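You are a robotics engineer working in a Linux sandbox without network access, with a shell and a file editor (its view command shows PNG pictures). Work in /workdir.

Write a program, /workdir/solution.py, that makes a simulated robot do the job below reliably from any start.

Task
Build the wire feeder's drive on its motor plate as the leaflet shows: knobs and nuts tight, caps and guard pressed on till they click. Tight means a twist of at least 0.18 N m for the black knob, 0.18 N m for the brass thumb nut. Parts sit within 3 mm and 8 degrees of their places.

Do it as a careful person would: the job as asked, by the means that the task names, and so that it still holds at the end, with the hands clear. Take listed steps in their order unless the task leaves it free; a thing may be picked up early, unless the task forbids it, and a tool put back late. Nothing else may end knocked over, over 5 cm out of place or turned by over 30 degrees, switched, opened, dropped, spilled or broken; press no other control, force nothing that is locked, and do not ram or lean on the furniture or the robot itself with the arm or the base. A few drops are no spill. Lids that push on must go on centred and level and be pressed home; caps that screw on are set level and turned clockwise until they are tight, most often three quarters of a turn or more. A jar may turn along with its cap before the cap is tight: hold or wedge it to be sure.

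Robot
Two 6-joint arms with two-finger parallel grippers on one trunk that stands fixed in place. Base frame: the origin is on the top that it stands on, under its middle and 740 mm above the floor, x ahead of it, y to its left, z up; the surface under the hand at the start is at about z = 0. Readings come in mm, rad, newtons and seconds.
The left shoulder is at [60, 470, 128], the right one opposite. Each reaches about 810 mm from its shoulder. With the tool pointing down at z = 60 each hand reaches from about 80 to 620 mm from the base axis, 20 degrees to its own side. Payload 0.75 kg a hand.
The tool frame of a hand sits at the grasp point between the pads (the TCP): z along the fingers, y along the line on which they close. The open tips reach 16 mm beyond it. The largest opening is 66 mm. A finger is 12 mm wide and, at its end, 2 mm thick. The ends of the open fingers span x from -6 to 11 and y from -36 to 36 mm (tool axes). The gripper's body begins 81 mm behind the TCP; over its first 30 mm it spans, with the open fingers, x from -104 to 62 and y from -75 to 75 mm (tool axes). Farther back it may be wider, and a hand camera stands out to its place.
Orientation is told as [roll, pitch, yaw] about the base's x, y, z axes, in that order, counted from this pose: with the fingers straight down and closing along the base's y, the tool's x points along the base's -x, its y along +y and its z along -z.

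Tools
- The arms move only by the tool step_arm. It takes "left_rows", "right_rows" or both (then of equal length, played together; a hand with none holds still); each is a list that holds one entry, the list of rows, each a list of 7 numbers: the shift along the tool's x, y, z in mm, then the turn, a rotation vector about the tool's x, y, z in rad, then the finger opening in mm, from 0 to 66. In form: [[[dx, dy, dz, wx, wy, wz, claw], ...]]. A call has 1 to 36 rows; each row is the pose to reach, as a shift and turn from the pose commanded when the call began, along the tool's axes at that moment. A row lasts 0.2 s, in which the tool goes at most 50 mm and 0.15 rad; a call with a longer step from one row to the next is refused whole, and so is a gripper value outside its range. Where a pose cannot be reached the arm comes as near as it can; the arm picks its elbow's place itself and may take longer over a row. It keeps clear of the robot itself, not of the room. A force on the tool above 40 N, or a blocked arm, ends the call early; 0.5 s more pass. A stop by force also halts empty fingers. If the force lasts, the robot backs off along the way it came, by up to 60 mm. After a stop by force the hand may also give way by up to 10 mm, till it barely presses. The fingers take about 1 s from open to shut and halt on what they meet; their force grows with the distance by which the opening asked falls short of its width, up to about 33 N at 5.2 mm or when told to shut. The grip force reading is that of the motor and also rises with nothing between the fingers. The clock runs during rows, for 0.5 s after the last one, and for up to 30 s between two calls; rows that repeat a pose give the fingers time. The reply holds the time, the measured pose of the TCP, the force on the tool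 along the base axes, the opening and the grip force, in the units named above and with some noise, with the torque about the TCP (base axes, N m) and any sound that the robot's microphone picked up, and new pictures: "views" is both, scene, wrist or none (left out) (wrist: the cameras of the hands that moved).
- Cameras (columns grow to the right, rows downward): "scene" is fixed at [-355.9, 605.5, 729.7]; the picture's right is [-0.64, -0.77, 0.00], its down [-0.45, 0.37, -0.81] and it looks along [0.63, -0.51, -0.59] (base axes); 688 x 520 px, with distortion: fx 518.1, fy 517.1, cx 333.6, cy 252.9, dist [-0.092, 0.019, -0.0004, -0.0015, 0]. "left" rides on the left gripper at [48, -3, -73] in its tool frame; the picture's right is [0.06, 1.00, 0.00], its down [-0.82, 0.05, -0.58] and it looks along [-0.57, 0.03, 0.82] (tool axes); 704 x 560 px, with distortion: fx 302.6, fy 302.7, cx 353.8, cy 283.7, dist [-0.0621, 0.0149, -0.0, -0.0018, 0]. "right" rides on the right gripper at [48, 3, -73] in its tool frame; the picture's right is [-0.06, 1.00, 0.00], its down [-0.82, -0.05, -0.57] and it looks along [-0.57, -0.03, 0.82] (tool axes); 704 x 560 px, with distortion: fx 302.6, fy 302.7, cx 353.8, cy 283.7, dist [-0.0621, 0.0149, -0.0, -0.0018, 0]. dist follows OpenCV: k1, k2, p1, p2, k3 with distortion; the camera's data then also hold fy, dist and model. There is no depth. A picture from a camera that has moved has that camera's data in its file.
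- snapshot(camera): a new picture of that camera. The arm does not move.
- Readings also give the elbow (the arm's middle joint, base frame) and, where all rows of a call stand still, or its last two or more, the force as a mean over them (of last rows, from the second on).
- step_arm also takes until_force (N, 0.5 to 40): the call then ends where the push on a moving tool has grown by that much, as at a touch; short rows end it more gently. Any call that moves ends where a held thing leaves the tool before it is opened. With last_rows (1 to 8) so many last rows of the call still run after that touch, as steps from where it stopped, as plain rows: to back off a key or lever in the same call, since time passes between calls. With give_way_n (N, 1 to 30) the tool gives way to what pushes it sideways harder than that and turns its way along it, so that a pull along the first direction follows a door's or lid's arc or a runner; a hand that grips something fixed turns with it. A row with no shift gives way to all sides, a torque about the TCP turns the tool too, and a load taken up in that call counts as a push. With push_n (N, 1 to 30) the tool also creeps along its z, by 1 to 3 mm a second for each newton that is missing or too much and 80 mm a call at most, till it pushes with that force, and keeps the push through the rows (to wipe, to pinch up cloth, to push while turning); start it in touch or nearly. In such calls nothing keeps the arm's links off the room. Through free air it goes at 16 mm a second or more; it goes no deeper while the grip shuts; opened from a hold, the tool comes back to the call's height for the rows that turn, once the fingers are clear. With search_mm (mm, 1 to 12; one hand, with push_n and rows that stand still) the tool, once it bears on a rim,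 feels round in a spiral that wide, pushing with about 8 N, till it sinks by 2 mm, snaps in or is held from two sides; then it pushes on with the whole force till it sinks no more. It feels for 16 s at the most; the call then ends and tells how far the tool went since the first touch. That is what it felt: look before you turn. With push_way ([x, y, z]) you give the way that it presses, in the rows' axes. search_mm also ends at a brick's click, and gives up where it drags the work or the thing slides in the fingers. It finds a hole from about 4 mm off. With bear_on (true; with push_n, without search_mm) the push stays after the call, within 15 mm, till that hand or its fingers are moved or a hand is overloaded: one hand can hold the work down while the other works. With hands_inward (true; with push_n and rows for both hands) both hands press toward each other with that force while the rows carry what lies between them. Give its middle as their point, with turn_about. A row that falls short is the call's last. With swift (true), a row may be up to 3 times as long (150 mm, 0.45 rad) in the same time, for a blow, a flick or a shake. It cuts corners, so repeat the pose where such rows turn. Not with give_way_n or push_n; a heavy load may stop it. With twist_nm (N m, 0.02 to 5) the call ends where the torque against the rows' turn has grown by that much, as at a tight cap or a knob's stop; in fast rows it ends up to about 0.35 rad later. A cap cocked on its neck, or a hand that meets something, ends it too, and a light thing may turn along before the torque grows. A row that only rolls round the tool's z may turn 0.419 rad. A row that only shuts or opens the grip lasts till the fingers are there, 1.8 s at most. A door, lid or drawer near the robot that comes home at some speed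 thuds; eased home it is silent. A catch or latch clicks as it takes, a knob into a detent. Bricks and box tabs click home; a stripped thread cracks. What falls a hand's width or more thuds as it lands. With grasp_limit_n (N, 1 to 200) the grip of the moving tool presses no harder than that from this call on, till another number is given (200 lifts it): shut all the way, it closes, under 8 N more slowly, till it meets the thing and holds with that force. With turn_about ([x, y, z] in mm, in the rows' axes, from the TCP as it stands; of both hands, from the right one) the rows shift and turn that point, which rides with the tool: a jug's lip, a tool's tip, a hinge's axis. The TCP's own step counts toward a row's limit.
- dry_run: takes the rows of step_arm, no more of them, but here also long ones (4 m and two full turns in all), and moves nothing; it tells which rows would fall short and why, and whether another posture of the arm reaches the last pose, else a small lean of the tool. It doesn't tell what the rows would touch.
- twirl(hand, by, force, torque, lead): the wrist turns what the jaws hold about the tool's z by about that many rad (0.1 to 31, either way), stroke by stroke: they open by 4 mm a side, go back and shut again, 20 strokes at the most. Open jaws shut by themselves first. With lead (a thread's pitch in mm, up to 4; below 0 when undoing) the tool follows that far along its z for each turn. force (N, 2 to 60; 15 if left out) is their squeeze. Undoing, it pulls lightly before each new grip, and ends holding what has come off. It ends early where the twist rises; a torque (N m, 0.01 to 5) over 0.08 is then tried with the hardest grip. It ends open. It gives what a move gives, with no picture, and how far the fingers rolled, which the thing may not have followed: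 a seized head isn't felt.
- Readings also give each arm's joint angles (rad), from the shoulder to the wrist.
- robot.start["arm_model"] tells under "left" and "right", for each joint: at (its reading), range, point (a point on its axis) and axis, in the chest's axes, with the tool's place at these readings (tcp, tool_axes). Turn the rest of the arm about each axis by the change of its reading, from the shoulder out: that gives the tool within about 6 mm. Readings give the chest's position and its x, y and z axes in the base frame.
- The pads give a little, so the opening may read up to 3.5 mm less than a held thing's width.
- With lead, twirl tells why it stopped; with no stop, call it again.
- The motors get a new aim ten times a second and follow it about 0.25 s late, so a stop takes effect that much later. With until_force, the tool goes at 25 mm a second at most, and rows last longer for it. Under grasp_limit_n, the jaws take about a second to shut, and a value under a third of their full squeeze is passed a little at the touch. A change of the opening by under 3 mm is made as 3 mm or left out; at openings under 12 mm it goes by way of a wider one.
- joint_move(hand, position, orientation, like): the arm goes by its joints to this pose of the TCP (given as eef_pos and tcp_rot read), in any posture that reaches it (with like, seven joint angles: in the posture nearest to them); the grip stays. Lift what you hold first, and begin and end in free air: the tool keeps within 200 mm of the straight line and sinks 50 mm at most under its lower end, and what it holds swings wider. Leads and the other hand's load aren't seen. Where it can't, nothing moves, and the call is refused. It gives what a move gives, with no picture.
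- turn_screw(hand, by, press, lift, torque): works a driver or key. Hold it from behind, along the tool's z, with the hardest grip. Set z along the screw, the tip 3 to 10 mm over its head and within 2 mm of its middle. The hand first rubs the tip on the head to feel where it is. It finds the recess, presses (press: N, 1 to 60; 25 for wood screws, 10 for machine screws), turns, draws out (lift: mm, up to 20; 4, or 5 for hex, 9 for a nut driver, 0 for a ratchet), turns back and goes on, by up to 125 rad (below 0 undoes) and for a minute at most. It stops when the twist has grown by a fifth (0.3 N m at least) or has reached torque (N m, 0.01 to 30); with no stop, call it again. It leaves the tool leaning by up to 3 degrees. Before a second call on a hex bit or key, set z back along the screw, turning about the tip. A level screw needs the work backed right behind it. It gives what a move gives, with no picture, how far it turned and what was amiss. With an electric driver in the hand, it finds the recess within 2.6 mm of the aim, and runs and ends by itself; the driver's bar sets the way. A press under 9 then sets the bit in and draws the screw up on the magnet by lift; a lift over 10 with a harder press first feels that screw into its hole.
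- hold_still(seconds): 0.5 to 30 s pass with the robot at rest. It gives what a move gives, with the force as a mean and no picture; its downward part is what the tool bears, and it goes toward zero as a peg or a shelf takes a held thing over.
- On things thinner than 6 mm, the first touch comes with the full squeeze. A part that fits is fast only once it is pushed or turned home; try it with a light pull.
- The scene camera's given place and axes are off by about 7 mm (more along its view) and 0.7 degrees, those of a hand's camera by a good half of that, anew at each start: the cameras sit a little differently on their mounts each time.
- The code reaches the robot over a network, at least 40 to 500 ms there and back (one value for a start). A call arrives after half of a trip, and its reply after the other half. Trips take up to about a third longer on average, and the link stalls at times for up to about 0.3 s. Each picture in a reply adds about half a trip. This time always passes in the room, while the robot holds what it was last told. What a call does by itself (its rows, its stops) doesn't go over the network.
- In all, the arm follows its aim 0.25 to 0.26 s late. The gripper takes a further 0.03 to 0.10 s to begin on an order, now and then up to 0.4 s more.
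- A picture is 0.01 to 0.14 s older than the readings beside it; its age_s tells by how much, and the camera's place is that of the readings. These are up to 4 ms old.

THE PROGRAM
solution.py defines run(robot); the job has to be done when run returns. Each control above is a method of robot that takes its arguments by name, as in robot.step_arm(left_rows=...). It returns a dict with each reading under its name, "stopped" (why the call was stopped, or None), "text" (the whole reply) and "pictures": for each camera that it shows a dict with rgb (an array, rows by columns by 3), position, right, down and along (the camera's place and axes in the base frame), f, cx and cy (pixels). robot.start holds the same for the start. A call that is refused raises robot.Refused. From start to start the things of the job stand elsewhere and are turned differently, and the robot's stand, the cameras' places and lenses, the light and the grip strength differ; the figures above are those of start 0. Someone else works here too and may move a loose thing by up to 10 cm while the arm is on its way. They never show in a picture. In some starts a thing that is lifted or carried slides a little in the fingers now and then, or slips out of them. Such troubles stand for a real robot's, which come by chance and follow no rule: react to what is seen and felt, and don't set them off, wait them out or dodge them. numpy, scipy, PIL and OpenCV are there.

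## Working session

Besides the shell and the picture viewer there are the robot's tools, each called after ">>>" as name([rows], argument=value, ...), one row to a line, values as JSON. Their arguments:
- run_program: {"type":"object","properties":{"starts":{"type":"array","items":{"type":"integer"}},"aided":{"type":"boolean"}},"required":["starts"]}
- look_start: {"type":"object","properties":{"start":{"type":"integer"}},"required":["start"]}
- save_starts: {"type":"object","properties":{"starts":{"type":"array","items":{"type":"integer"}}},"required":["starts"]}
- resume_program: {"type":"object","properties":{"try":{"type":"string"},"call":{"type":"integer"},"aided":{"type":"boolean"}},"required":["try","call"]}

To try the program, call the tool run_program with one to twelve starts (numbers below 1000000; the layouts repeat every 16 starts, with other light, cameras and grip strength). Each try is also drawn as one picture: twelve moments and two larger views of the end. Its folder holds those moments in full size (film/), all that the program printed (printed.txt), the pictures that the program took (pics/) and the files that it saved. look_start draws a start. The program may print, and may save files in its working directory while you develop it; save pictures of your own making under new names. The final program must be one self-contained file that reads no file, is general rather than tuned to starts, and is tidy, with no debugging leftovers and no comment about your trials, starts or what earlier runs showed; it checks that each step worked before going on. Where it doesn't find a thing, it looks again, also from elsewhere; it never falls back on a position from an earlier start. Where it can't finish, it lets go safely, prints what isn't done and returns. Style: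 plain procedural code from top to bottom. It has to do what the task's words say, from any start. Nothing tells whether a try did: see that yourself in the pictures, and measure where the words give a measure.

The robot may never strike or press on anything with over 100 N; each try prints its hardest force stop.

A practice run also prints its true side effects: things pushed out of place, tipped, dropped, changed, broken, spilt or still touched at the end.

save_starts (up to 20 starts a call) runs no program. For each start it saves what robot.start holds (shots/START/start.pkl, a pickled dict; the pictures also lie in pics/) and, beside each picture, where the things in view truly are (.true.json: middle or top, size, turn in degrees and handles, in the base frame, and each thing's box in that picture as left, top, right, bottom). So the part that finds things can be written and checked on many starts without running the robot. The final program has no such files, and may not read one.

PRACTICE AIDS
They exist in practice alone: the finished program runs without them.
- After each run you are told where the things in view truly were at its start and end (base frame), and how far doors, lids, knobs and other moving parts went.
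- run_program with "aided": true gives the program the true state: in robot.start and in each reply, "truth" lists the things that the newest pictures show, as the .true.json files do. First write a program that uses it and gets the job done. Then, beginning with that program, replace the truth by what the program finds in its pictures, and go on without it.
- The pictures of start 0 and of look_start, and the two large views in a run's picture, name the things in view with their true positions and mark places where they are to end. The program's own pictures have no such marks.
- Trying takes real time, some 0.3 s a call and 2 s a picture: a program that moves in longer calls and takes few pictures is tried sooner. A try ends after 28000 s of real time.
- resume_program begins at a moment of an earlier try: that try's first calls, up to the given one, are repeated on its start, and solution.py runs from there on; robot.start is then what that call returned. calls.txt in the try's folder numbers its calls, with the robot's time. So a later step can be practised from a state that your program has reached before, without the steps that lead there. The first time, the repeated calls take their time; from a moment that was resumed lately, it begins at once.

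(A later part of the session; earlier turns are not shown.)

```bash
cd /workdir && cat src/45_colours.py src/50_calibrate.py src/55_find.py
```

```text
# ---------------------------------------------------------------- colours

# Each colour is a set of boxes in lightness, coolness and purpleness, all counted from the table's colour.
COLOURS = {
    "white": [((-0.25, 9), (0.055, 0.35), (-0.15, 0.15))],
    "silver": [((-0.55, 9), (0.055, 0.35), (-0.15, 0.2)), ((0.2, 9), (-0.1, 0.35), (-0.15, 0.2))],
    "dark": [((-9, -0.5), (-0.25, 0.4), (-0.14, 0.25)), ((-9, -0.12), (0.055, 0.4), (-0.12, 0.25))],
    "brass": [((-9, 9), (-9, -0.1), (-9, -0.05)), ((0.25, 9), (-9, 0.25), (-9, 0.15))],
    "red": [((-9, 9), (-9, -0.2), (0.42, 9))],
    "orange": [((-9, 9), (-9, -0.4), (-0.03, 0.42))],
    "blue": [((-9, 9), (0.42, 9), (-0.1, 9))],
    "green": [((-9, 9), (0.02, 0.6), (-9, -0.15)), ((-9, 9), (0.17, 0.6), (-9, -0.08)), ((-9, -0.6), (-0.15, 0.6), (-9, -0.08))],
}


def hidden_pixels(view, blockers, depth=3000.0, step=4):
    """A mask of the pixels that these blockers cover, as far as they are nearer than that depth."""
    height, width = view["rgb"].shape[:2]
    grid = np.stack(np.meshgrid(np.arange(step / 2, width, step), np.arange(step / 2, height, step)), -1)
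    mask = blocked(depth * rays(view, grid), blockers).reshape(grid.shape[:2]).astype(np.uint8)
    return cv2.resize(255 * mask, (width, height)) > 60


def tints(view, free):
    """Lightness, redness and blueness of each pixel (logarithms), counted from the table's colour at that place."""
    image = np.log(cv2.GaussianBlur(view["rgb"].astype(np.float32) * view["gain"], (0, 0), 0.8) + 12)
    tint = np.dstack([image.mean(2), image[..., 0] - image[..., 1], image[..., 2] - image[..., 1]])
    height, width = free.shape
    y, x = np.mgrid[-1:1:height * 1j, -1:1:width * 1j].astype(np.float32)
    terms = np.dstack([np.ones_like(x), x, y, x * x, x * y, y * y])
    values, places = tint[::5, ::5][free[::5, ::5]], terms[::5, ::5][free[::5, ::5]]
    warm = (values[:, 2] < -0.08) & (values[:, 1] > 0) & (values[:, 0] > 4.3)
    fitted = np.zeros((6, 3))
    fitted[0] = np.median(values[warm] if warm.sum() > 100 else values, 0)
    for limit in (2.0, 1.5, 1.0, 1.0):
        alike = (np.abs(values - places @ fitted) < limit * np.array([0.15, 0.035, 0.045])).all(1)
        fitted += np.linalg.solve(places[alike].T @ places[alike] + 3 * np.eye(6),
                                  places[alike].T @ (values - places @ fitted)[alike])
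    return tint - terms @ fitted.astype(np.float32)


def colour_shares(tint, free):
    """For each colour a map of how well the pixels agree with it, 0 to 1."""
    light, red, blue = np.moveaxis(tint, 2, 0)
    channels = ((light, 0.2), (blue - red, 0.05), (blue + red, 0.06))
    shares = {}
    for colour, boxes in COLOURS.items():
        depths = [np.min([np.minimum(values - low, high - values) / softness
                          for (values, softness), (low, high) in zip(channels, box)], 0) for box in boxes]
        shares[colour] = np.clip(0.5 + np.max(depths, 0), 0, 1) * free
    return dict(shares, any=np.max(list(shares.values()), 0))


def patches(mask, least):
    """The pixels (column, row) of each connected patch of at least that size, largest first."""
    count, labels, stats, _ = cv2.connectedComponentsWithStats(mask.astype(np.uint8))
    found = []
    for label in sorted(range(1, count), key=lambda label: -stats[label, 4]):
        left, top, width, height, size = stats[label]
        if size >= least:
            found.append(np.argwhere(labels[top:top + height, left:left + width] == label)[:, ::-1] + (left, top))
    return found


def on_level(view, camera, spots, height):
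    """Where the lines of sight through these pixels meet the level of that height."""
    ways = rays(view, spots) @ camera[:3, :3].T
    return camera[:3, 3] + ways * ((height - camera[2, 3]) / np.minimum(ways[:, 2:], -0.05))


# ---------------------------------------------------------------- finding the plate, and the arms' flaws from it

def see_fingers(view):
    """The tool's pose in the camera's frame as the fingers show it, and how surely; None if they don't show well."""
    end, *roots = finger_solids()
    shape = make_shape(both_fingers([end], view["width"]), hidden=both_fingers(roots, view["width"]), spacing=1.0)
    guess = inverse(view["hand"]["mount"])
    start, _ = shift_shape(view, shape, guess, lattice(12, 12, 12, 1.5), blur=3.0)
    start, _ = shift_shape(view, shape, start, lattice(1.5, 1.5, 1.5, 0.5), blur=1.5)
    place, support, told = fit_shape(view, shape, guess, [5, 5, 5, .006, .006, .006], (4, 3, 2, 1.5, 1.5), (), start)
    return (place, told) if support > 0.6 else None


def whitener(told, noise):
    """Scales a pose's error to standard deviations, given what a picture told and what the arm adds."""
    spread = np.linalg.inv(told + 1e-3 * np.diag(1 / np.square(noise))) + np.diag(np.square(noise))
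    return np.linalg.cholesky(np.linalg.inv(spread)).T


def note_sighting(job, view, plate=None):
    """Keeps what this view shows of the fingers and of the plate (its pose in the camera's frame, and how surely)."""
    sighting = dict(hand=view["hand"], joints=view["joints"])
    fingers = see_fingers(view)
    if fingers:
        job["sightings"].append(dict(sighting, of="fingers", place=fingers[0],
                                     scale=whitener(fingers[1], [.2, .2, .2, .01, .01, .01])))
    if plate:
        job["sightings"].append(dict(sighting, of="plate", place=plate[0],
                                     scale=whitener(plate[1], [.6, .6, .6, .004, .004, .003])))


def calibrate(job):
    """Fits both arms' flaws and the plate's place to all the sightings."""
    hands, count = job["hands"], len(FLAW_DOUBT)

    def misfits(values):
        flaws = dict(zip(hands, values[3:].reshape(2, count) * FLAW_DOUBT))
        plate = job["plate"] @ flat(10 * values[0], 10 * values[1], 0, 0.05 * values[2])
        rows = [0.01 * values[:3], values[3:]]
        for sighting in job["sightings"]:
            own = flaws[sighting["hand"]["name"]]
            if sighting["of"] == "plate":
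                expected = inverse(camera_of(sighting, own)) @ plate
            else:
                expected = inverse(camera_seat(sighting["hand"], own))
            rows.append(sighting["scale"] @ twist_of(inverse(sighting["place"]) @ expected))
        return np.concatenate(rows)

    values = np.r_[0, 0, 0, np.concatenate([hand["flaws"] / FLAW_DOUBT for hand in hands.values()])]
    values = least_squares(misfits, values, max_nfev=6).x
    values = least_squares(misfits, values, loss="cauchy", f_scale=2.5, max_nfev=6).x
    job["plate"] = job["plate"] @ flat(10 * values[0], 10 * values[1], 0, 0.05 * values[2])
    for hand, flaws in zip(hands.values(), values[3:].reshape(2, count) * FLAW_DOUBT):
        hand["flaws"] = flaws


def fit_plate(view, guess, span):
    """Fits the bare plate, which lies up to span mm from the guess (camera frame)."""
    blockers = fingers_in(view, 2.5)
    start, _ = shift_shape(view, PLATE, guess, lattice(span, span, span / 2, 3.0), blockers, blur=3.0)
    return fit_shape(view, PLATE, start, [30, 30, 30, .08, .08, .08], (14, 12, 10, 8, 6, 4, 3, 2, 1.5, 1.5), blockers)


def spot_plate(view):
    """The middle of the largest grey patch of the plate's size, and the fit of the plate to it if that holds."""
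    camera, free = camera_of(view), ~hidden_pixels(view, fingers_in(view, 4.0))
    light, red, blue = np.moveaxis(tints(view, free), 2, 0)
    grey = free & (blue - red > 0.11) & (blue - red < 0.7) & (blue > 0.05) & (np.abs(light) < 0.55)
    grey = cv2.morphologyEx(grey.astype(np.uint8), cv2.MORPH_OPEN, np.ones((7, 7), np.uint8))
    hint = None
    for patch in patches(grey, 1500)[:3]:
        points = on_level(view, camera, patch[::5], PLATE_HEIGHT)
        middle, size, angle = cv2.minAreaRect(points[:, :2].astype(np.float32))
        if max(size) > 270 or min(size) > 170:
            continue
        hint = np.r_[middle, PLATE_HEIGHT] if hint is None else hint
        if max(size) > 160 and min(size) > 95:
            yaw = np.radians(angle + (90 if size[0] > size[1] else 0))
            fits = [fit_plate(view, inverse(camera) @ flat(*middle, PLATE_HEIGHT, yaw + half), 12) for half in (0, np.pi)]
            place, support, told = max(fits, key=lambda fit: fit[1])
            if support > 0.45:
                return hint, (place, told)
    return hint, None


def plate_poses(hand, middle):
    """Tool poses in reach that show the plate's middle from many sides."""
    bearing = np.arctan2(*(middle - hand["shoulder"])[1::-1])
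    poses = []
    for distance, yaw, pitch, roll in ((290, 0, -0.15, 0), (200, 0, -0.1, 0), (210, 0.8, -0.1, 0.3), (210, -0.8, -0.1, -0.3),
                                       (200, -1.7, 0.1, -0.1), (330, 0, -0.65, 0), (190, 0, -0.5, 0),
                                       (240, 0.3, -0.3, -0.4), (200, 1.6, 0.1, 0.15)):
        for outward in np.arange(0, 0.65, 0.1):
            attitude = flat(0, 0, 0, bearing) @ pose(rotation=(0, -outward, 0)) @ upright(0, 0, 0, yaw, pitch, roll)
            tool = aiming(hand, middle, distance, attitude, row=125)
            if joint_room(hand, tool) > 0.05 and tool[2, 3] > 140:
                poses.append(tool)
                break
    return poses


def stow(hand):
    """Lifts the hand and takes it to its own side."""
    here = tool_now(hand)
    if here[2, 3] < 170:
        go(hand, raised(here, 170 - here[2, 3]))
    return go(hand, upright(330, 450 * hand["side"], 200))


def find_plate(job, hand):
    """Looks over the table from several places till the plate shows whole."""
    for x, y in ((260, 60), (380, 100), (150, 130), (300, 300), (450, 300), (150, 300)):
        tool = upright(x, y * hand["side"], 270, 0, -0.1, -0.25 * hand["side"])
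        for _ in range(3):
            go(hand, tool, rest=1)
            view = look(hand)
            hint, fit = spot_plate(view)
            if fit:
                seen = camera_of(view) @ fit[0]
                job["plate"] = flat(*seen[:2, 3], PLATE_HEIGHT, yaw_of(seen))
                note_sighting(job, view, fit)
                calibrate(job)
                return True
            poses = [] if hint is None else plate_poses(hand, hint)
            if not poses:
                break
            tool = poses[0]
    return False


def learn_arm(job, hand):
    """Views the plate from many sides and learns from that where the tool truly is. True if that worked."""
    good = 0
    for tool in plate_poses(hand, job["plate"][:3, 3]):
        go(hand, tool, rest=2)
        view = look(hand)
        place, support, told = fit_plate(view, inverse(camera_of(view)) @ job["plate"], 12 if good > 1 else 45)
        if support > 0.4:
            good += 1
            note_sighting(job, view, (place, told))
            if good <= 2:
                calibrate(job)
    calibrate(job)
    return good >= 4


# ---------------------------------------------------------------- finding the leaflet and the loose parts

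def fixtures(job):
    """All that stands on the table but the loose parts, as (shape, pose)."""
    things = [(MAST, np.eye(4)), (PLATE, job["plate"])]
    things += [(STAND, flat(*hand["shoulder"][:2])) for hand in job["hands"].values()]
    things += [(part["kind"]["shape"], job["plate"] @ part["place"]) for part in job["mounted"]]
    return things + ([] if job["leaflet"] is None else [(LEAFLET, job["leaflet"])])


def limbs(job, looker):
    """The arms as they stand, but for the hand that looks, as (shape, pose)."""
    things = []
    for hand in job["hands"].values():
        tool = tool_now(hand)
        things += arm_bodies(hand, joints_now(hand))
        if hand is not looker:
            things += [(PALM, tool), *((FINGER, place) for place in finger_places(tool, OPEN))]
        if hand["held"]:
            things.append((hand["held"]["kind"]["shape"], tool @ hand["held"]["place"]))
    return things


def study(job, view):
    """Adds to the view which pixels show the open table, and their colours."""
    view["camera"] = camera_of(view)
    back = inverse(view["camera"])
    view["blockers"] = fingers_in(view, 2.0) + [(shape, back @ place, 2.5) for shape, place in
                                                fixtures(job) + (view.get("limbs") or limbs(job, view["hand"]))]
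    view["free"] = ~hidden_pixels(view, view["blockers"])
    view["tints"] = tints(view, view["free"])
    view["shares"] = colour_shares(view["tints"], view["free"])
    return view


def spot_leaflet(views):
    """The pose behind the plate at which the leaflet agrees best with all these views, or None."""
    def fit(view, place, reaches):
        seen = inverse(camera_of(view)) @ place
        seen, support, _ = fit_shape(view, LEAFLET, seen, [10, 10, 2, .005, .005, .03], reaches, fingers_in(view, 3.0))
        return flat(*(camera_of(view) @ seen)[:2, 3], 0, yaw_of(camera_of(view) @ seen)), support

    places = []
    for view in sorted(views, key=lambda view: -camera_of(view)[0, 2])[:2]:
        camera = camera_of(view)
        for y in np.arange(-240, 241, 80):
            tries = [shift_shape(view, LEAFLET, inverse(camera) @ flat(540, y, 0, yaw), lattice(90, 42, 0, 6),
                                 fingers_in(view, 3.0), 3.0) for yaw in np.arange(-0.3, 0.31, 0.03)]
            places.append(fit(view, camera @ max(tries, key=lambda found: found[1])[0], (6, 4, 3, 2))[0])
    supports = [sorted(fit(view, place, (6, 4, 2))[1] for view in views) for place in places]
    best = np.argmax(np.sum(supports, 1))
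    return places[best] if supports[best][-1] > 0.45 else None


def silhouette(view, kind, place):
    """Pixels spread over the part (camera frame) and over a ring round it, with the colour due there or 'ring'."""
    coats = sorted(kind["solids"], key=lambda solid: -np.linalg.norm(carry(place, solid[0].mean(0))))
    coats += kind["coats"] if inverse(place)[2, 3] > kind["height"] else ()
    outlines = [pixels(view, carry(place, corners)) for corners, _ in coats]
    spots = np.vstack(outlines)
    step = np.sqrt(np.prod(np.ptp(spots, axis=0)) / 900)
    corner = spots.min(0) - 5 * step
    canvas = np.zeros((np.ptp(spots, axis=0)[::-1] / step + 11).astype(int), np.uint8)
    names = ["ring", *dict.fromkeys(colour for _, colour in coats)]
    for outline, (_, colour) in zip(outlines, coats):
        hull = cv2.convexHull(np.round(16 * (outline - corner) / step).astype(np.int32))
        cv2.fillConvexPoly(canvas, hull, names.index(colour), shift=4)
    gap = cv2.distanceTransform((canvas == 0).astype(np.uint8), cv2.DIST_L2, 3)
    masks = [(gap > 0.9) & (gap < 4.1)] + [canvas == number for number in range(1, len(names))]
    return {name: corner + step * np.argwhere(mask)[::2, ::-1] for name, mask in zip(names, masks)}


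def match_colours(view, kind, place, shifts):
    """The part's pose after the best of these shifts (base frame), how well its colours agree, and its share in view."""
    back = inverse(view["camera"])
    spots, middle = silhouette(view, kind, back @ place), carry(place, kind["middle"])
    moves = pixels(view, carry(back, middle + shifts)) - pixels(view, carry(back, middle))

    def total(image, name):
        return cv2.remap(image, *np.float32(spots[name] + moves[:, None]).transpose(2, 0, 1), cv2.INTER_NEAREST).sum(1)

    colours = [name for name in spots if name != "ring" and len(spots[name])]
    agree = sum(total(view["shares"][name], name) for name in colours)
    shown = sum(total(view["free"].view(np.uint8), name) for name in colours)
    spill = total(view["shares"]["any"], "ring")
    area = sum(len(spots[name]) for name in colours)
    scores = agree / (0.8 * shown + 0.2 * area + 1.5 * spill)
    best = scores.argmax()
    return pose(shifts[best]) @ place, scores[best], shown[best] / area


def main_colours(kind):
    return {colour for _, colour in (kind["solids"][0], *kind["coats"])}


def colour_peaks(view, kind):
    """The places on the table round which the picture shows much of this kind's colours."""
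    grid = np.stack(np.meshgrid(np.arange(-160, 720, 4.0), np.arange(-680, 680, 4.0), 0.0), -1)[:, :, 0]
    seen = carry(inverse(view["camera"]), grid + (0, 0, kind["middle"][2]))
    spots = pixels(view, seen)
    near = in_frame(view, spots, 0) & (seen[..., 2] > 0.45 * np.linalg.norm(seen, axis=2))
    near &= np.linalg.norm(seen, axis=2) < 3 * view["camera"][2, 3]
    share = np.max([view["shares"][colour] for colour in main_colours(kind)], 0)
    heap = cv2.GaussianBlur(sample(cv2.blur(share, (3, 3)), spots) * near, (0, 0), kind["size"] / 16)
    wide = cv2.GaussianBlur(heap, (0, 0), kind["size"] / 6)
    peaks = grid[(heap == cv2.dilate(heap, np.ones((5, 5)))) & (heap > 0.12) & (heap > 1.5 * wide)]
    return peaks[(peaks[:, 0] > -130) & (peaks[:, 0] < 675) & (np.abs(peaks[:, 1]) < 630)]


def fit_loose(view, kind, place):
    """Fits a part that rests on the table to the edges; gives a record of it with the merit of the fit."""
    back = inverse(view["camera"])
    scale = view["f"] / np.linalg.norm(carry(back, place[:3, 3]))
    reaches = np.maximum(np.array([2.5, 2.0, 1.2, 0.8, 0.6]) * scale, 1.5)
    doubt = [4, 4, 1.5, .008, .008, 0.15 if kind["period"] else 0.001]
    starts = [back @ place]
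    if kind is GUARD:
        starts += [starts[0] @ pose((0, along, 0)) for along in (-12, -8, -4, 4, 8, 12)]
    seen, support, _ = max((fit_shape(view, kind["shape"], start, doubt, reaches, view["blockers"]) for start in starts),
                           key=lambda fit: fit[1])
    place, colour, shown = match_colours(view, kind, view["camera"] @ seen, np.zeros((1, 3)))
    return dict(kind=kind, place=place, merit=colour * (0.4 + support), colour=colour, support=support, shown=shown,
                clarity=shown ** 3 * scale)


def superfluous(job, part):
    """Whether all the parts of this one's kind are accounted for elsewhere, and better."""
    worse = [other for other in job["loose"] if other["kind"] is part["kind"]
             and (other["merit"] < part["merit"] or same_spot(part, other))]
    return surplus(job, part["kind"]) >= len(worse)


def spot_parts(job, view, expected):
    """The loose parts that the view shows; expected are (kind, pose) at which to look in any case."""
    found = [fit_loose(view, kind, place) for kind, place in expected]
    for kind in KINDS:
        shifts = lattice(0.3 * kind["size"], 0.3 * kind["size"], 0, kind["size"] / 30)
        for peak in colour_peaks(view, kind):
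            yaws = np.arange(0, kind["period"], np.radians(10)) if kind["period"] else [0.0]
            tries = [match_colours(view, kind, flat(*peak, yaw) @ pose(-kind["middle"] * (1, 1, 0)), shifts) for yaw in yaws]
            tries.sort(key=lambda entry: -entry[1])
            other_way = [entry for entry in tries if abs(yaw_of(inverse(tries[0][0]) @ entry[0])) > 2]
            for place, colour, shown in tries[:1] + other_way[:kind["period"] > 4]:
                if colour > 0.4 and shown > 0.4:
                    found.append(fit_loose(view, kind, place))
    found = [part for number, part in enumerate(found)
             if part["merit"] > 0.4 and part["shown"] > (0.4 if number < len(expected) else 0.55)]
    parts = []
    for part in sorted(found, key=lambda part: 0.3 * superfluous(job, part) - part["merit"]):
        if not any(same_spot(part, other) for other in parts):
            parts.append(part)
    return parts


def middle_of(part):
    return carry(part["place"], part["kind"]["middle"])


def same_spot(part, other):
    """Whether two records claim the same room on the table."""
    offset = middle_of(part) - middle_of(other)
    return (any((np.abs(offset @ one["place"][:3, :3]) < one["kind"]["half"] + 4)[:2].all() for one in (part, other))
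            or clearance(*([(one["kind"]["shape"], one["place"])] for one in (part, other)), 0.0) < -3)


def take_stock(job, view):
    """Brings the list of loose parts up to date with this view. Returns the parts that it shows."""
    back, expected, gone = inverse(study(job, view)["camera"]), [], []
    for part in job["loose"]:
        seen = carry(back, middle_of(part))
        if on_table(part["place"]) and in_frame(view, pixels(view, seen)) and 0 < seen[2] < np.linalg.norm(seen) < 420:
            place, colour, shown = match_colours(view, part["kind"], part["place"], lattice(8, 8, 0, 2))
            expected += [(part["kind"], place)] * int(colour > 0.4 and shown > 0.4)
            gone += [part] * int(shown > 0.9 and (colour < 0.4 or view["f"] / np.linalg.norm(seen) > part["clarity"]))
    found, kept = spot_parts(job, view, expected), []
    for part in job["loose"]:
        rivals = [other["clarity"] for other in found if same_spot(part, other)]
        if part["clarity"] > 1.5 * max(rivals) if rivals else not any(part is other for other in gone):
            kept.append(part)
    job["loose"] = kept + [part for part in found if not any(same_spot(part, other) for other in kept)]
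    return found


STATIONS = ((260, 60, 270, 0, -0.75), (380, 290, 300, 0, -0.25), (260, 300, 310, 0, 0), (100, 270, 310, 0, 0.12))
OTHER_STATIONS = ((420, 120, 220, 0, -0.3), (230, 40, 200, -1.2, 0), (160, 200, 200, -1.5, -0.1), (330, 500, 230, 0, 0),
                  (470, 420, 220, 0, -0.3))


def survey(job, stations):
    """Yields pictures of the table, taken by each hand from these (x, y, z, yaw, pitch) on its own side."""
    for hand in job["hands"].values():
        clear_way(job, hand)
        hand["claw"] = OPEN
        for x, y, z, yaw, pitch in stations:
            travel(job, hand, upright(x, y * hand["side"], z, yaw * hand["side"], pitch))
            yield dict(look(hand), limbs=limbs(job, hand))
```

```bash
cd /workdir && cat src/60_handle.py src/62_stock.py src/65_pick.py
```

```text
# ---------------------------------------------------------------- moving among the things

def obstacles(job, but=None):
    return fixtures(job) + [(part["kind"]["shape"], part["place"]) for part in job["loose"] if part is not but]


def hand_bodies(tool, width, held=None):
    """The hand and what it holds, as (shape, pose)."""
    bodies = [(PALM, tool), *((FINGER, place) for place in finger_places(tool, width))]
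    return bodies + ([(held["kind"]["shape"], tool @ held["place"])] if held else [])


def lowest(bodies):
    return min(carry(place, shape["corners"])[:, 2].min() for shape, place in bodies)


def travel(job, hand, goal, rest=0):
    """Takes the hand up, over everything that stands in the way, and down to this pose. False if it didn't get there."""
    here, things = tool_now(hand), obstacles(job)
    width = hand["held"]["width"] if hand["held"] else hand["claw"]

    def legs(stations, speed):
        ends = [joints_within(hand, tool) for tool in stations]
        return [arc(hand, start, end, speed) for start, end in zip(ends, ends[1:]) if np.abs(end - start).max() > 0.002]

    def room(stations):
        gap = 20.0
        for joints in sum(legs(stations, 30.0), [joints_within(hand, stations[0])]):
            gap = clearance(hand_bodies(tool_at(hand, joints, hand["flaws"]), width, hand["held"]), things, gap)
        return gap

    best = None
    for height in np.arange(max(85, min(here[2, 3], goal[2, 3])), 330, 15):
        start, end = (raised(tool, max(0, height - tool[2, 3])) for tool in (here, goal))
        detour = pose((290, 270 * hand["side"], height), end[:3, :3])
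        for stations in ([start, end], [start, detour, end]):
            gap = room(stations)
            if best is None or gap > best[0] + 0.5:
                best = gap, stations
        if best[0] > 19:
            break
    if best[0] < min(-3, room(best[1][:1]) - 1):
        say('no way', goal[:3, 3], best[0])  # dev
        return False
    return play(hand, [joints for leg in legs([here, *best[1], goal], 42.0) for joints in leg + leg[-1:]], rest)


def back_off(hand, distance):
    return glide(hand, drawn_back(tool_now(hand), distance), 7.0, rest=0)


def park(job, hand):
    hand["claw"] = hand["claw"] if hand["held"] else OPEN
    home = upright(330, 450 * hand["side"], 200)
    return np.linalg.norm(tool_now(hand)[:3, 3] - home[:3, 3]) < 30 or travel(job, hand, home)


def grasp_on(kind, yaw, pitch=0.0, roll=0.0):
    """The tool's pose in the part's frame, with the fingertips at its grip."""
    return pose(kind["grip"]) @ upright(0, 0, 0, yaw, pitch, roll) @ pose((-kind["bite"], 0, -16))


def skew(pinch, place, yaw):
    """By what angle the fingers of a hand at this yaw miss the sides that the pinch takes on a part at this pose."""
    return np.arccos(min(np.linalg.norm(flat(0, 0, 0, yaw)[:3, 1] @ place[:3, :3] * pinch["axes"]), 1))


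def grasp_yaws(kind):
    return [yaw for yaw in np.radians(np.arange(0, 360, 10)) if skew(kind, np.eye(4), yaw) < 0.01]


def ease(hand, tool):
    """How comfortably the arm takes this pose and one a little above it; below 0 it can't."""
    return min(joint_room(hand, tool), joint_room(hand, raised(tool, 40)) + 0.05)


def rate(hand, tool, width, things, wanted):
    """How good a grasping pose is: room for the fingers first, then comfort. None if it is out of the question."""
    comfort, joints, mast = ease(hand, tool), joints_for(hand, tool), [(MAST, np.eye(4))]
    if (comfort < 0.08 or lowest([(PALM, tool)]) < 4 or clearance([(PALM, tool)], mast, 3.0) < 3
            or clearance(arm_bodies(hand, joints)[1:], mast, 0.0) < -8):
        return None
    gap = clearance(hand_bodies(tool, width), things, wanted)
    return None if gap < -3 else gap - wanted + min(comfort, 0.5) - 0.15 * abs(joints[5])


# ---------------------------------------------------------------- keeping track of the loose parts

def clear_way(job, hand):
    """Gets the other hand out of this one's way."""
    for other in job["hands"].values():
        if other is not hand:
            park(job, other)


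def strike(job, part):
    job["loose"] = [other for other in job["loose"] if other is not part]


def view_spot(job, target, distance, slant=-0.1):
    """A picture of this spot from a side that hasn't been tried, or None if no hand gets there."""
    things, options = obstacles(job), []
    for hand in job["hands"].values():
        for yaw in np.radians(np.arange(0, 360, 30)):
            for pitch in (0.0, -0.3, -0.6, 0.25):
                tool = aiming(hand, target, distance, upright(0, 0, 0, yaw, pitch), row=170)
                rating = None if hand["held"] or tool[2, 3] < 70 else rate(hand, tool, OPEN, things, 15.0)
                if rating is None:
                    continue
                camera = tool @ camera_seat(hand, hand["flaws"])
                back = inverse(camera)
                hidden = blocked(carry(back, target + circle(25, 0, corners=8)),
                                 [(shape, back @ place, 2.0) for shape, place in fixtures(job)]).mean()
                known = sum(max(0, 1 - np.linalg.norm(camera[:3, 3] - eye) / 150) for eye in job["viewpoints"][-12:])
                way = np.linalg.norm(tool[:3, 3] - tool_now(hand)[:3, 3]) / 1000
                options.append((rating - 4 * hidden - known - way - 0.8 * abs(pitch - slant), hand, tool))
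    for _, hand, tool in sorted(options, key=lambda option: -option[0])[:4]:
        clear_way(job, hand)
        hand["claw"] = OPEN
        if travel(job, hand, tool, rest=1):
            view = look(hand)
            job["viewpoints"].append(camera_of(view)[:3, 3])
            return view
    return None


def look_at(job, target, distance=170.0):
    """Takes stock round this spot. Returns the parts that show there."""
    view = view_spot(job, target, distance)
    found = take_stock(job, view) if view else []
    say('look_at', view and view['hand']['name'], target, [(p['kind']['name'], middle_of(p)[:2].round().tolist(), round(p['merit'], 2)) for p in found if np.linalg.norm(middle_of(p) - target) < 60])  # dev
    return found


def look_again(job, part):
    """Replaces a record by what a close look at its spot shows."""
    part["clarity"] = 0.0
    found = look_at(job, middle_of(part))
    strike(job, part)
    for other in found:
        other["checked"] = other["clarity"] > 1.2 or same_spot(part, other)


def surplus(job, kind):
    """How many more parts of this kind are on record than the leaflet calls for."""
    held = [hand["held"] for hand in job["hands"].values() if hand["held"]]
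    return (sum(part["kind"] is kind for part in job["loose"] + job["mounted"] + held)
            - sum(seat["kind"] is kind for step in leaflet_steps() for seat in step))


def clear_doubts(job, kinds):
    """Looks closely at each record of these kinds that is weak, or of a kind that was counted too often."""
    for _ in range(14):
        missing = any(surplus(job, kind) < 0 for kind in kinds)
        doubtful = [part for part in job["loose"] if part["kind"] in kinds and not part.get("checked") and
                    (surplus(job, part["kind"]) > 0 or part["merit"] < (0.75 if missing else 0.5))]
        if not doubtful:
            return
        look_again(job, min(doubtful, key=lambda part: part["merit"]))


# ---------------------------------------------------------------- picking a part up and putting it down

def misses_near(job, tool):
    """How often a grasp at about this pose has failed."""
    return sum((np.abs(twist_of(inverse(other) @ tool)) < (6, 15, 6, 0.3, 0.3, 0.3)).all() for other in job["missed"])


def rate_pick(job, hand, part, grasp):
    """How good this grasp on a loose part is, or None."""
    tool = part["place"] @ grasp
    rating = rate(hand, tool, part["kind"]["width"] + 10, obstacles(job, but=part), 7.0)
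    return None if rating is None else rating - 3 * misses_near(job, tool)


def pick_options(job, hand, part, leans=((0, 0),)):
    """The (rating, grasp) with which this hand can take the part, best first."""
    options = []
    for yaw in grasp_yaws(part["kind"]):
        for pitch, roll in leans:
            grasp = grasp_on(part["kind"], yaw, pitch, roll)
            rating = rate_pick(job, hand, part, grasp)
            if rating is not None:
                options.append((rating - abs(pitch) - 3 * abs(roll), grasp))
    return sorted(options, key=lambda option: -option[0])


def nearest_twin(place, kind, like):
    """The pose that looks the same as place and is turned most nearly as like."""
    yaw = yaw_of(inverse(place) @ like)
    return place @ flat(0, 0, 0, yaw - wrap(yaw, kind["period"]) if kind["period"] else yaw)


def gripped(pinch, place):
    """How a part at this pose (tool frame) lies once the fingers have shut on it."""
    rotation = place[:3, :3] @ turn(np.cross(unit(place[1, :3] * pinch["axes"]), place[1, :3]))
    return pose(carry(place, pinch["grip"]) * (1, 0, 1), rotation) @ pose(-pinch["grip"])


def holding(hand):
    """Whether the part is still between the fingers; if not, it is struck from the hand."""
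    if hand["held"] and read(hand, "width") < hand["held"]["width"] - 5:
        say('LOST', hand['held']['kind']['name'], tool_now(hand)[:3, 3])  # dev
        hand["last_seen"][hand["held"]["kind"]["name"]] = tool_now(hand)[:3, 3] * (1, 1, 0)
        hand["held"] = None
    return hand["held"] is not None


def widest_opening(width, tool, things):
    """An opening round a part of that width that keeps the fingers off its neighbours."""
    return next((width + spare for spare in (18, 14, 10) if clearance(hand_bodies(tool, width + spare), things, 5) > 4),
                width + 7)


def on_plate(place):
    return place[2, 3] > 30


def on_table(place):
    """Whether a part at this pose stands upright on the table."""
    return place[2, 3] < 7 and tilt_of(place) < 0.14


def shows_well(kind, support):
    """Whether so much support for its edges proves a part; teeth give little."""
    return support > (0.25 if kind is GEAR else 0.38)


def locate(job, view, kind, place):
    """The pose of a part that is near this one, or None; and the fit's support."""
    if on_table(place):
        seen = fit_loose(study(job, view), kind, place)
        return seen["place"] if seen["merit"] > 0.3 or shows_well(kind, seen["support"]) else None, seen["support"]
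    back, span = inverse(camera_of(view)), 2 if tilt_of(place) < 0.3 else 4
    blockers = fingers_in(view, 2.0) + [(join_shapes(assembly(job)), back @ job["plate"], -0.7)]
    start, _ = shift_shape(view, kind["shape"], back @ place, lattice(span, span, span, 1.0), blockers)
    doubt = [2, 2, 2, 0.03, 0.03, 0.001 if not kind["period"] else 0.15 if tilt_of(place) < 0.3 else 0.03]
    seen, support, _ = fit_shape(view, kind["shape"], start, doubt, (4, 3, 2, 1.5, 1.5), blockers)
    return inverse(back) @ seen if shows_well(kind, support) else None, support


def clear_of(kind, place, tool, gap):
    """The tool's pose, drawn back till the fingertips are that far from a part at this pose."""
    return drawn_back(tool, gap + 16 - carry(inverse(tool) @ place, kind["shape"]["corners"])[:, 2].min())


def close_on(job, hand, kind, pinch, place, tool):
    """Brings the open fingers round the part, checks by eye that they stand right, and shuts them."""
    first, stance = place, pose(-carry(place, pinch["grip"])) @ tool

    def aim(place):
        return flat(*carry(place, pinch["grip"]), yaw_of(place @ inverse(first))) @ stance

    above = clear_of(kind, place, tool, 8)
    if not (glide(hand, above, 10.0) and settle(hand, above, 2.0, 2)):
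        return False
    if pinch is not kind or on_plate(place):
        seen, _ = locate(job, look(hand), kind, place)
        place = place if seen is None else seen
        say('  above', (inverse(first) @ place)[:3, 3], seen is not None)  # dev
        if not settle(hand, clear_of(kind, place, aim(place), 5), 1.0, 4):
            return False
    if not glide(hand, aim(place), 5.0, until_force=10.0) and np.linalg.norm((tool_now(hand) - aim(place))[:3, 3]) > 6:
        return False
    for leeway in (1.0, 1.0, 1.3, 1.8):
        seen, support = locate(job, look(hand), kind, place)
        if seen is None and pinch is kind:
            break
        place = place if seen is None else seen
        miss = (inverse(tool_now(hand)) @ aim(place))[:3, 3]
        say('  at grip', miss, support)  # dev
        if (np.abs(miss) < leeway * np.array([2.0, 3.0, 2.6])).all():
            width = set_claw(hand, 0, grasp_limit_n=200) + 1.5
            say('  width', width, pinch['width'])  # dev
            if width > 6 and abs(width - pinch["width"]) < (3.5 if pinch is kind else 5 if on_plate(place) else 20):
                hand["held"] = dict(kind=kind, width=kind["width"] if pinch is kind else width, support=support,
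                                    place=gripped(pinch, inverse(tool_now(hand)) @ place))
            break
        if not settle(hand, aim(place), 1.2, 3):
            break
    return hand["held"] is not None


def pick(job, hand, part, grasp):
    """Looks at an upright part from near by and takes it. False if it wasn't as expected or the fingers missed it."""
    kind = part["kind"]
    place = levelled(part["place"] @ pose(kind["grip"])) @ pose(-kind["grip"])
    clear_way(job, hand)
    job["last_seen"][kind["name"]] = middle_of(part) * (1, 1, 0)
    hand["claw"] = opening = widest_opening(kind["width"], place @ grasp, obstacles(job, but=part))
    if not travel(job, hand, clear_of(kind, place, place @ grasp, 45), rest=1):
        return False
    if not on_plate(place):
        part["clarity"] = 0.0
        again = [other for other in take_stock(job, look(hand)) if other["kind"] is kind and same_spot(part, other)]
        say('pick', kind['name'], hand['name'], middle_of(part), [(middle_of(p), round(p['merit'], 2)) for p in again])  # dev
        strike(job, part)
        if not again:
            job["missed"].append(place @ grasp)
            return False
        part, before, place = again[0], place, levelled(nearest_twin(again[0]["place"], kind, place))
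        if kind["keyed"] and abs(yaw_of(inverse(before) @ place)) > 0.3:
            return False
        if clearance(hand_bodies(place @ grasp, opening), obstacles(job, but=part), 1) < -2:
            return False
    close_on(job, hand, kind, kind, place, place @ grasp)
    strike(job, part)
    if not hand["held"]:
        job["missed"].append(place @ grasp)
        set_claw(hand, opening)
        back_off(hand, 40)
    return hand["held"] is not None


def see_held(view):
    """Fits the held part in the picture and notes how it lies in the hand. False if it can't be made out."""
    hand, tips = view["hand"], pose((0, 0, 16))
    held, blockers = hand["held"], fingers_in(view)
    kind = held["kind"]
    shape = join_shapes([(kind["shape"], inverse(tips) @ held["place"])])
    guess = inverse(camera_seat(hand, hand["flaws"])) @ tips
    doubt = np.array([1.0, 0.25, 1.0, 0.008, 0.03, 0.03 if kind["period"] else 0.004])
    place, support, _ = fit_shape(view, shape, guess, doubt, (3, 2, 1.5, 1.5), blockers)
    say('  held', (twist_of(inverse(guess) @ place) * (1, 1, 1, 57.3, 57.3, 57.3)).round(1).tolist(), support, held['support'])  # dev
    if support < 0.9 * held["support"]:
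        yaws = np.arange(-0.4, 0.41, 0.1) if kind["period"] and kind["axes"].sum() > 1 else [0.0]
        starts = [shift_shape(view, shape, guess @ pose(rotation=(0, pitch, 0)) @ flat(0, 0, 0, yaw), lattice(8, 0, 10, 1.0),
                              blockers, 3.0) for pitch in np.arange(-0.7, 0.71, 0.1) for yaw in yaws]
        slid = max((fit_shape(view, shape, start, 2.5 * doubt, (6, 4, 3, 2, 1.5, 1.5), blockers)
                    for start, _ in sorted(starts, key=lambda found: -found[1])[:4]), key=lambda fit: fit[1])
        say('  slid?', (twist_of(inverse(guess) @ slid[0]) * (1, 1, 1, 57.3, 57.3, 57.3)).round(1).tolist(), slid[1], 'SLID' * int(slid[1] > 1.25 * support))  # dev
        if slid[1] > 1.25 * support:
            place, support, _ = slid
    known = support > 0.55 * held["support"]
    if known:
        held["place"] = tips @ inverse(guess) @ place @ inverse(tips) @ held["place"]
    return known


def well_held(held):
    """Whether the part lies in the fingers squarely and deeply enough to be put in its seat."""
    x, _, z = carry(held["place"], held["kind"]["grip"]) - (0, 0, 16)
    return tilt_of(held["place"] @ DOWN) < (0.1 if held["kind"] in THREADED else 0.25) and -4 < x < 6.5 and abs(z) < 5
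```

```bash
cd /workdir && cat src/70_seat.py src/72_fasten.py src/75_plan.py
```

```text
# ---------------------------------------------------------------- putting a part in its place on the plate

def assembly(job, but=None):
    """The plate with the parts on it, as (shape, pose in the plate's frame)."""
    return [(PLATE, np.eye(4))] + [(part["kind"]["shape"], part["place"]) for part in job["mounted"] if part is not but]


def see_plate(job, view, blockers):
    """The plate's pose as this view shows it, and the fit's support."""
    shape, camera = join_shapes(assembly(job)), camera_of(view)
    guess = inverse(camera) @ job["plate"]
    start, _ = shift_shape(view, shape, guess, lattice(4, 4, 2, 1.0), blockers)
    place, support, _ = fit_shape(view, shape, guess, [2, 2, 1.5, .008, .008, .008], (4, 3, 2, 1.5, 1.5), blockers, start)
    say('  plate', twist_of(inverse(guess) @ place) * (1, 1, 1, 57.3, 57.3, 57.3), support)  # dev
    return camera @ place, support


def seat_options(job, hand, seat, grasp):
    """The (rating, pose on the plate) with which this hand can bring a part so held to its seat, best first."""
    kind, things = seat["kind"], fixtures(job)
    options = []
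    for yaw in np.arange(0, 2 * np.pi - 0.01, kind["period"] if kind["keyed"] else np.radians(10)):
        place = seat["place"] @ flat(0, 0, 0, yaw)
        rating = rate(hand, job["plate"] @ place @ grasp, kind["width"] + 6, things, 5.0)
        if rating is not None:
            options.append((rating, place))
    return sorted(options, key=lambda option: -option[0])


def hover_height(job, hand, place):
    """How far over its seat the held part has room on all sides."""
    things, held = assembly(job), hand["held"]
    for height in np.arange(6, 70, 2.0):
        tool = raised(place, height) @ inverse(held["place"])
        if clearance(hand_bodies(tool, held["width"], held), things, 4) > 3.5:
            break
    return height + 3


def sight_seat(job, hand, place):
    """From one picture: the tool's pose with the held part on its seat, and how far the part is from there.

    Both are None if the part doesn't show in the fingers.
    """
    view, held = look(hand), hand["held"]
    if not (holding(hand) and see_held(view)):
        return None, None
    seen = inverse(camera_seat(hand, hand["flaws"])) @ held["place"]
    plate, _ = see_plate(job, view, fingers_in(view, 1.5) + [(held["kind"]["shape"], seen, 1.5)])
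    offset = inverse(plate @ place) @ tool_now(hand) @ held["place"]
    say('  offset', twist_of(offset) * (1, 1, 1, 57.3, 57.3, 57.3))  # dev
    if not held["kind"]["keyed"]:
        place, offset = place @ flat(0, 0, 0, yaw_of(offset)), flat(0, 0, 0, -yaw_of(offset)) @ offset
    return plate @ place @ inverse(held["place"]), offset


def touch_down(hand, tool, force=7.0):
    """Lowers the hand straight to this pose's height and a little past it, till it bears on something."""
    here = tool_now(hand)
    glide(hand, raised(here, tool[2, 3] - here[2, 3] - 4), 3.0, rest=2, until_force=force)
    say('  down', tool_now(hand)[:3, 3] - tool[:3, 3], read(hand, 'contact_force'))  # dev
    return tool_now(hand)[2, 3] - tool[2, 3]


def feel_in(hand, height):
    """Pushes the held part on while it sinks, and feels round for the hole if the tool doesn't get down to this height."""
    for _ in range(5):
        before = tool_now(hand)[2, 3]
        send(hand, still(10), push_n=6.0)
        if not (holding(hand) and height < tool_now(hand)[2, 3] < before - 1.5):
            break
    if holding(hand) and tool_now(hand)[2, 3] > height:
        send(hand, still(3), push_n=10.0, search_mm=3.0)
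        say('  searched', tool_now(hand)[2, 3] - height)  # dev
    relax(hand)


def insert(job, hand, place):
    """Brings the held part onto its seat, as far as it goes without turning or pressing.

    Returns the tool's pose with the part all the way home, or None.
    """
    held = hand["held"]
    kind, height = held["kind"], hover_height(job, hand, place)
    tool = job["plate"] @ place @ inverse(held["place"])
    offset = (inverse(job["plate"] @ place) @ tool_now(hand) @ held["place"])[:3, 3]
    if kind in THREADED + PRESSED and np.linalg.norm(offset[:2]) < 3 and offset[2] < kind["start"] + 2.0:
        return raised(tool_now(hand), -offset[2])
    if not (travel(job, hand, raised(tool, height + 14)) and glide(hand, raised(tool, height + 2), 5.0)):
        return None
    for _ in range(4):
        tool, _ = sight_seat(job, hand, place)
        if tool is None or not well_held(held) or rate(hand, tool, kind["width"], fixtures(job), 1.0) is None:
            return None
        if not (settle(hand, raised(tool, height), 0.55, 6, carry(held["place"], kind["ends"])) and holding(hand)):
            return None
        say('  lined', tool_now(hand)[:3, 3] - tool[:3, 3])  # dev
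        rest = kind["start"] + (1.2 if kind in THREADED else 1.9)
        if touch_down(hand, tool) > rest and holding(hand):
            feel_in(hand, tool[2, 3] + rest)
            say('  felt', tool_now(hand)[:3, 3] - tool[:3, 3], read(hand, 'contact_force'))  # dev
        if kind in THREADED and holding(hand) and tool_now(hand)[2, 3] - tool[2, 3] < kind["start"] + 2.0:
            return tool
        tool, offset = sight_seat(job, hand, place)
        if tool is None:
            return None
        misses = carry(offset, kind["ends"]) - kind["ends"]
        if misses[:, 2].max() < kind["start"] + 2.0 and np.abs(misses[:, :2]).max() < 2.2:
            if kind is ARM and abs(yaw_of(offset)) > 0.006:
                roll(hand, yaw_of(offset), 0.02)
            return tool
        if not glide(hand, raised(tool_now(hand), height + 4 - offset[2, 3]), 5.0):
            return None
    return None


def let_go(job, hand, width):
    """Opens the fingers as far as there is room, and draws them back."""
    if holding(hand):
        relax(hand)
    hand["held"], tool = None, tool_now(hand)
    set_claw(hand, widest_opening(width, tool, obstacles(job)))
    if side_miss(hand, tool, [(0, 0, 16)]) > 2.5:
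        say('  jumped', tool_now(hand)[:3, 3] - tool[:3, 3])  # dev
        glide(hand, drawn_back(tool, 3))
    glide(hand, drawn_back(tool, 40), 7.0, rest=0)


def examine(job, view, seat):
    """What the view shows at this seat: the part's pose in the plate's frame, or None if it isn't there."""
    kind, back = seat["kind"], inverse(camera_of(view))
    others = dict(job, mounted=[other for other in job["mounted"] if other is not seat])
    plate, _ = see_plate(others, view, fingers_in(view, 1.5) + [(kind["shape"], back @ job["plate"] @ seat["place"], 3.0)])
    blockers = fingers_in(view, 1.5) + [(join_shapes(assembly(others)), back @ plate, -0.7)]
    guess = back @ plate @ seat["place"]
    yaws = [0] if not kind["period"] else np.arange(-0.12, 0.13, 0.04) if kind["keyed"] else np.arange(0, kind["period"], 0.15)
    doubt = [0.5, 0.5, 1.0, 0.02, 0.02, 0.05 if kind["period"] else 0.001]

    def best_fit(places, shifts):
        start, _ = max((shift_shape(view, kind["shape"], place, shifts, blockers) for place in places), key=lambda found: found[1])
        return fit_shape(view, kind["shape"], start, doubt, (4, 3, 2, 1.5, 1.5), blockers)

    turned = [guess @ flat(0, 0, 0, yaw) for yaw in yaws]
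    cocked = [guess @ pose((0, 0, 5), tilt) for tilt in np.vstack([circle(0.13, 0, corners=8), circle(0.26, 0, corners=12)])]
    fits = [best_fit(turned, lattice(2.1, 2.1, 0.7, 0.7)), best_fit(turned, lattice(1, 1, 8, 1.0) + (0, 0, 10)),
            best_fit(cocked, lattice(3, 3, 4, 1.0))]
    place, support, _ = fits[np.argmax([fit[1] for fit in fits] + np.array([0.08, 0, -0.07]))]
    say('  examine', kind['name'], *[(twist_of(inverse(guess) @ f[0]) * (1, 1, 1, 57.3, 57.3, 57.3)).round(1).tolist() + [round(f[1], 2)] for f in fits])  # dev
    return inverse(back @ plate) @ place if shows_well(kind, support) else None


def at_home(seat, place):
    """Whether a part at this pose on the plate sits as it should; None is no part."""
    if place is None:
        return False
    kind, offset = seat["kind"], inverse(seat["place"]) @ place
    turned = yaw_of(offset) * kind["keyed"]
    if kind is ARM and not -0.06 < -turned * seat["side"] < 0.02:
        return False
    return np.linalg.norm(offset[:2, 3]) < 2.6 and offset[2, 3] < 2.5 and tilt_of(offset) < 0.1 and abs(turned) < 0.11


# ---------------------------------------------------------------- screwing on and pressing home

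LEAD = 1.25 / (2 * np.pi)
ROLL_END = 2.8
# The twist to be read at rest: well over the 0.18 N m asked for, as the wrist's friction is read with it.
TIGHT = 0.3


def roll(hand, angle, step, rest=0, **options):
    """Sets the claw, then rolls the wrist (clockwise above 0). Returns whether it ran through, and how far it rolled."""
    before = joints_now(hand)[5]
    angles = np.r_[np.linspace(0, angle, 2 + int(abs(angle) / step)), np.full(rest, angle)]
    free = send(hand, np.outer(angles, (0, 0, 0, 0, 0, 1)), **options)
    say('  roll', angle, joints_now(hand)[5] - before, tool_now(hand)[:3, 3], read(hand, 'width'), 'M%.3f' % read(hand, 'moment')[2], read(hand, 'contact_force'))  # dev
    return free, joints_now(hand)[5] - before


def new_grip(hand, kind, place, wrist, within):
    """Opens, rolls the wrist to this angle, and brings the fingers to their grip on the part at this pose."""
    hand["claw"] = kind["width"] + 12
    roll(hand, wrist - joints_now(hand)[5], 0.41)
    yaw = yaw_of(inverse(place) @ tool_now(hand) @ DOWN)
    settle(hand, place @ grasp_on(kind, yaw), within, 4)
    hand["claw"] = 0.0


def tighten(hand):
    """Turns on in small steps with the hardest grip, as long as that holds. True once the twist stays above TIGHT."""
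    width, twist = set_claw(hand, 0, grasp_limit_n=200), 0.0
    for _ in range(12):
        if twist >= TIGHT or read(hand, "width") < width - 1.2 or not holding(hand):
            break
        step = 0.14 if twist < 0.12 else 0.07
        roll(hand, step, step, rest=2)
        twist = read(hand, "moment")[2]
    return twist >= TIGHT


def screw_on(hand, tool):
    """Turns the held part, which stands on its thread, till it is tight; tool is the pose with the part home."""
    kind, home = hand["held"]["kind"], tool @ hand["held"]["place"]
    left = tool_now(hand)[2, 3] - tool[2, 3]
    start = dict(push_n=4.0)
    for _ in range(14):
        free, turned = roll(hand, ROLL_END - joints_now(hand)[5], 0.41, twist_nm=0.12, grasp_limit_n=15, **start)
        if start:
            relax(hand)
        start = {}
        left -= LEAD * turned
        if holding(hand) and (not free or left < -2):
            new_grip(hand, kind, raised(home, max(left, 0) - 1), min(joints_now(hand)[5], 1.0), 1.0)
            if tighten(hand):
                return True
        if not holding(hand):
            return False
        new_grip(hand, kind, raised(home, max(left, 0)), -ROLL_END, 1.8)
    return False


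def press_down(hand):
    """Pushes along the fingers till a click is heard."""
    for force in (24.0, 30.0):
        if "snap" not in hand["heard"]:
            send(hand, still(8), push_n=force)
            say('  press', tool_now(hand)[:3, 3], read(hand, 'contact_force'), hand['heard'])  # dev
    relax(hand)
    return "snap" in hand["heard"]


def press_with_tips(job, hand, kind, place):
    """Presses on the top of a part that stands at this pose, with the fingers shut."""
    yaw = yaw_of(inverse(place) @ tool_now(hand) @ DOWN)
    tool = place @ pose((*kind["grip"][:2], kind["height"])) @ upright(0, 0, 0, yaw) @ pose((-2, 0, -16))
    set_claw(hand, 0)
    if settle(hand, raised(tool, 6), 1.0, 4):
        touch_down(hand, tool)
        press_down(hand)
    back_off(hand, 30)
    set_claw(hand, OPEN)
    return "snap" in hand["heard"]


def fasten(job, hand, kind, tool):
    """Makes the held part fast on its seat as its kind calls for, and lets go. True if that was felt or heard."""
    home = tool @ hand["held"]["place"]
    fast = screw_on(hand, tool) if kind in THREADED else kind not in PRESSED or press_down(hand)
    let_go(job, hand, kind["width"])
    return fast or (kind in PRESSED and press_with_tips(job, hand, kind, home))


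# ---------------------------------------------------------------- choosing the hand and the grasp

GOOD_ENOUGH = -4.5
LEANS = [[(0, 0)], [(pitch, roll) for pitch in (-0.2, 0, 0.2) for roll in (-0.1, 0, 0.1)],
         [(pitch, roll) for pitch in (-0.65, -0.4, 0.4, 0.65) for roll in (-0.1, 0, 0.1)]]


def ways_to_seat(job, seat):
    """All (rating, hand, grasp, pose on the plate) for this seat; for a round part the grasp's yaw is of no account."""
    kind, ways = seat["kind"], []
    for hand in job["hands"].values():
        for yaw in grasp_yaws(kind) if kind["keyed"] else [0.0]:
            grasp = grasp_on(kind, yaw)
            ways += [(rating, hand, grasp, place) for rating, place in seat_options(job, hand, seat, grasp)[:1]]
    best = max((way[0] for way in ways), default=0)
    return [way for way in ways if way[0] > best - 1.5]


def plan_direct(job, part, ways):
    """The best (rating, hand, grasp, pose on the plate) that takes the part from the table to its seat, or None."""
    plans = []
    for rating, hand, grasp, place in ways:
        if part["kind"]["keyed"]:
            first = rate_pick(job, hand, part, grasp)
            plans += [] if first is None else [(rating + first, hand, grasp, place)]
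        else:
            plans += [(rating + first, hand, other, place @ grasp @ inverse(other))
                      for first, other in pick_options(job, hand, part)[:1]]
    best = max(plans, key=lambda plan: plan[0], default=None)
    return best if best and best[0] > max(way[0] for way in ways) + GOOD_ENOUGH else None


def free_spots(job, kind, hands):
    """Places on the table with room for such a part that all these hands reach, best first."""
    spots = lattice(200, 440, 0, 20) + (280, 0, 0)
    reach = np.array([np.linalg.norm((spots - hand["shoulder"])[:, :2], axis=1) for hand in hands])
    within = (reach.max(0) < 570) & (reach.min(0) > 250)
    spots, reach = spots[within], reach.max(0)[within]
    room = np.full(len(spots), kind["size"] / 2 + 35)
    for shape, place in obstacles(job):
        points = carry(inverse(place), spots + (0, 0, 4))
        for body in shape["bodies"]:
            if carry(place, body["corners"])[:, 2].min() < 45:
                under = np.c_[points[:, :2], np.clip(points[:, 2], *np.sort(body["corners"][:, 2])[[0, -1]])]
                room = np.minimum(room, (under @ body["planes"][:, :3].T + body["planes"][:, 3]).max(1))
    merit = room - 0.15 * np.maximum(reach, 480) - 0.01 * np.linalg.norm(spots - job["plate"][:3, 3], axis=1)
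    return spots[np.argsort(-merit)]


def plan_spot(job, hand, ways):
    """A pose on the table, as upright as can be, to which the hand can bring its part and from which it can go on."""
    held, things = hand["held"], obstacles(job)
    kind, grasp, width = held["kind"], inverse(held["place"]), held["width"] + 10
    spots = free_spots(job, kind, [hand, *(way[1] for way in sorted(ways, key=lambda way: -way[0])[:1])])
    for tip in (0, 0.1, 0.2, 0.3, 0.45, 0.6, 0.9, 1.2, 1.57, 1.9, 2.3, np.pi):
        lie = pose(rotation=tip * unit(np.cross(grasp[:3, 2], (0, 0, -1)))) @ pose(-kind["middle"])
        lie = raised(lie, -lowest([(kind["shape"], lie)]))
        if lowest(hand_bodies(lie @ grasp, width)) < -1 or lowest([(PALM, lie @ grasp)]) < 6:
            continue
        plans = []
        for spot in spots[:200:2]:
            for yaw in np.radians(np.arange(0, 360, 30)):
                place = flat(*spot, yaw) @ lie
                rating = rate(hand, place @ grasp, width, things, 12.0)
                if rating is not None:
                    facing = 3 * unit(place[:2, 2]) @ unit((hand["shoulder"] - spot)[:2]) * (tip > 0.3)
                    plans.append((rating + clearance([(kind["shape"], place)], things, 15.0) - 15 + facing, place))
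            if sum(rating > 2.5 * (tip > 0.3) for rating, _ in plans) > 10:
                break
        places = [place for rating, place in sorted(plans, key=lambda plan: -plan[0])[:25] if rating > -12]
        if places:
            direct = (place for place in places if not tip and plan_direct(job, dict(kind=kind, place=place), ways))
            return next(direct, places[0])
    return None


def plan_pick(job, part):
    """The hand and the grasp that take the part best, leaning if need be; both None if there is none."""
    picks = []
    for leans in LEANS:
        picks += [(rating, hand, grasp) for hand in job["hands"].values()
                  for rating, grasp in pick_options(job, hand, part, leans)[:1]]
        if picks and max(pick[0] for pick in picks) > GOOD_ENOUGH:
            break
    return max(picks, key=lambda pick: pick[0], default=(0, None, None))[1:]


def put_down(job, hand, ways):
    """Sets the held part down on a free spot, from where one of these ways leads to its seat. Returns its pose or None."""
    held = hand["held"]
    for _ in range(4):
        place = plan_spot(job, hand, ways) if holding(hand) else None
        if place is None or not travel(job, hand, raised(place, 50) @ inverse(held["place"])):
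            continue
        view = look(hand)
        if not holding(hand):
            break
        see_held(view)
        take_stock(job, view)
        tool = place @ inverse(held["place"])
        say('put_down', hand['name'], twist_of(place), tilt_of(place), tilt_of(tool @ DOWN))  # dev
        if (clearance(hand_bodies(tool, held["width"] + 10, held), obstacles(job), 3.0) < 2 or joint_room(hand, tool) < 0
                or lowest([(PALM, tool)]) < 3):
            continue
        if glide(hand, raised(tool, 14), 8.0) and holding(hand):
            touch_down(hand, raised(tool, -5), 5.0)
        if not holding(hand):
            break
        place = tool_now(hand) @ held["place"]
        job["last_seen"][held["kind"]["name"]] = carry(place, held["kind"]["middle"]) * (1, 1, 0)
        let_go(job, hand, held["width"])
        return place
    return None
```

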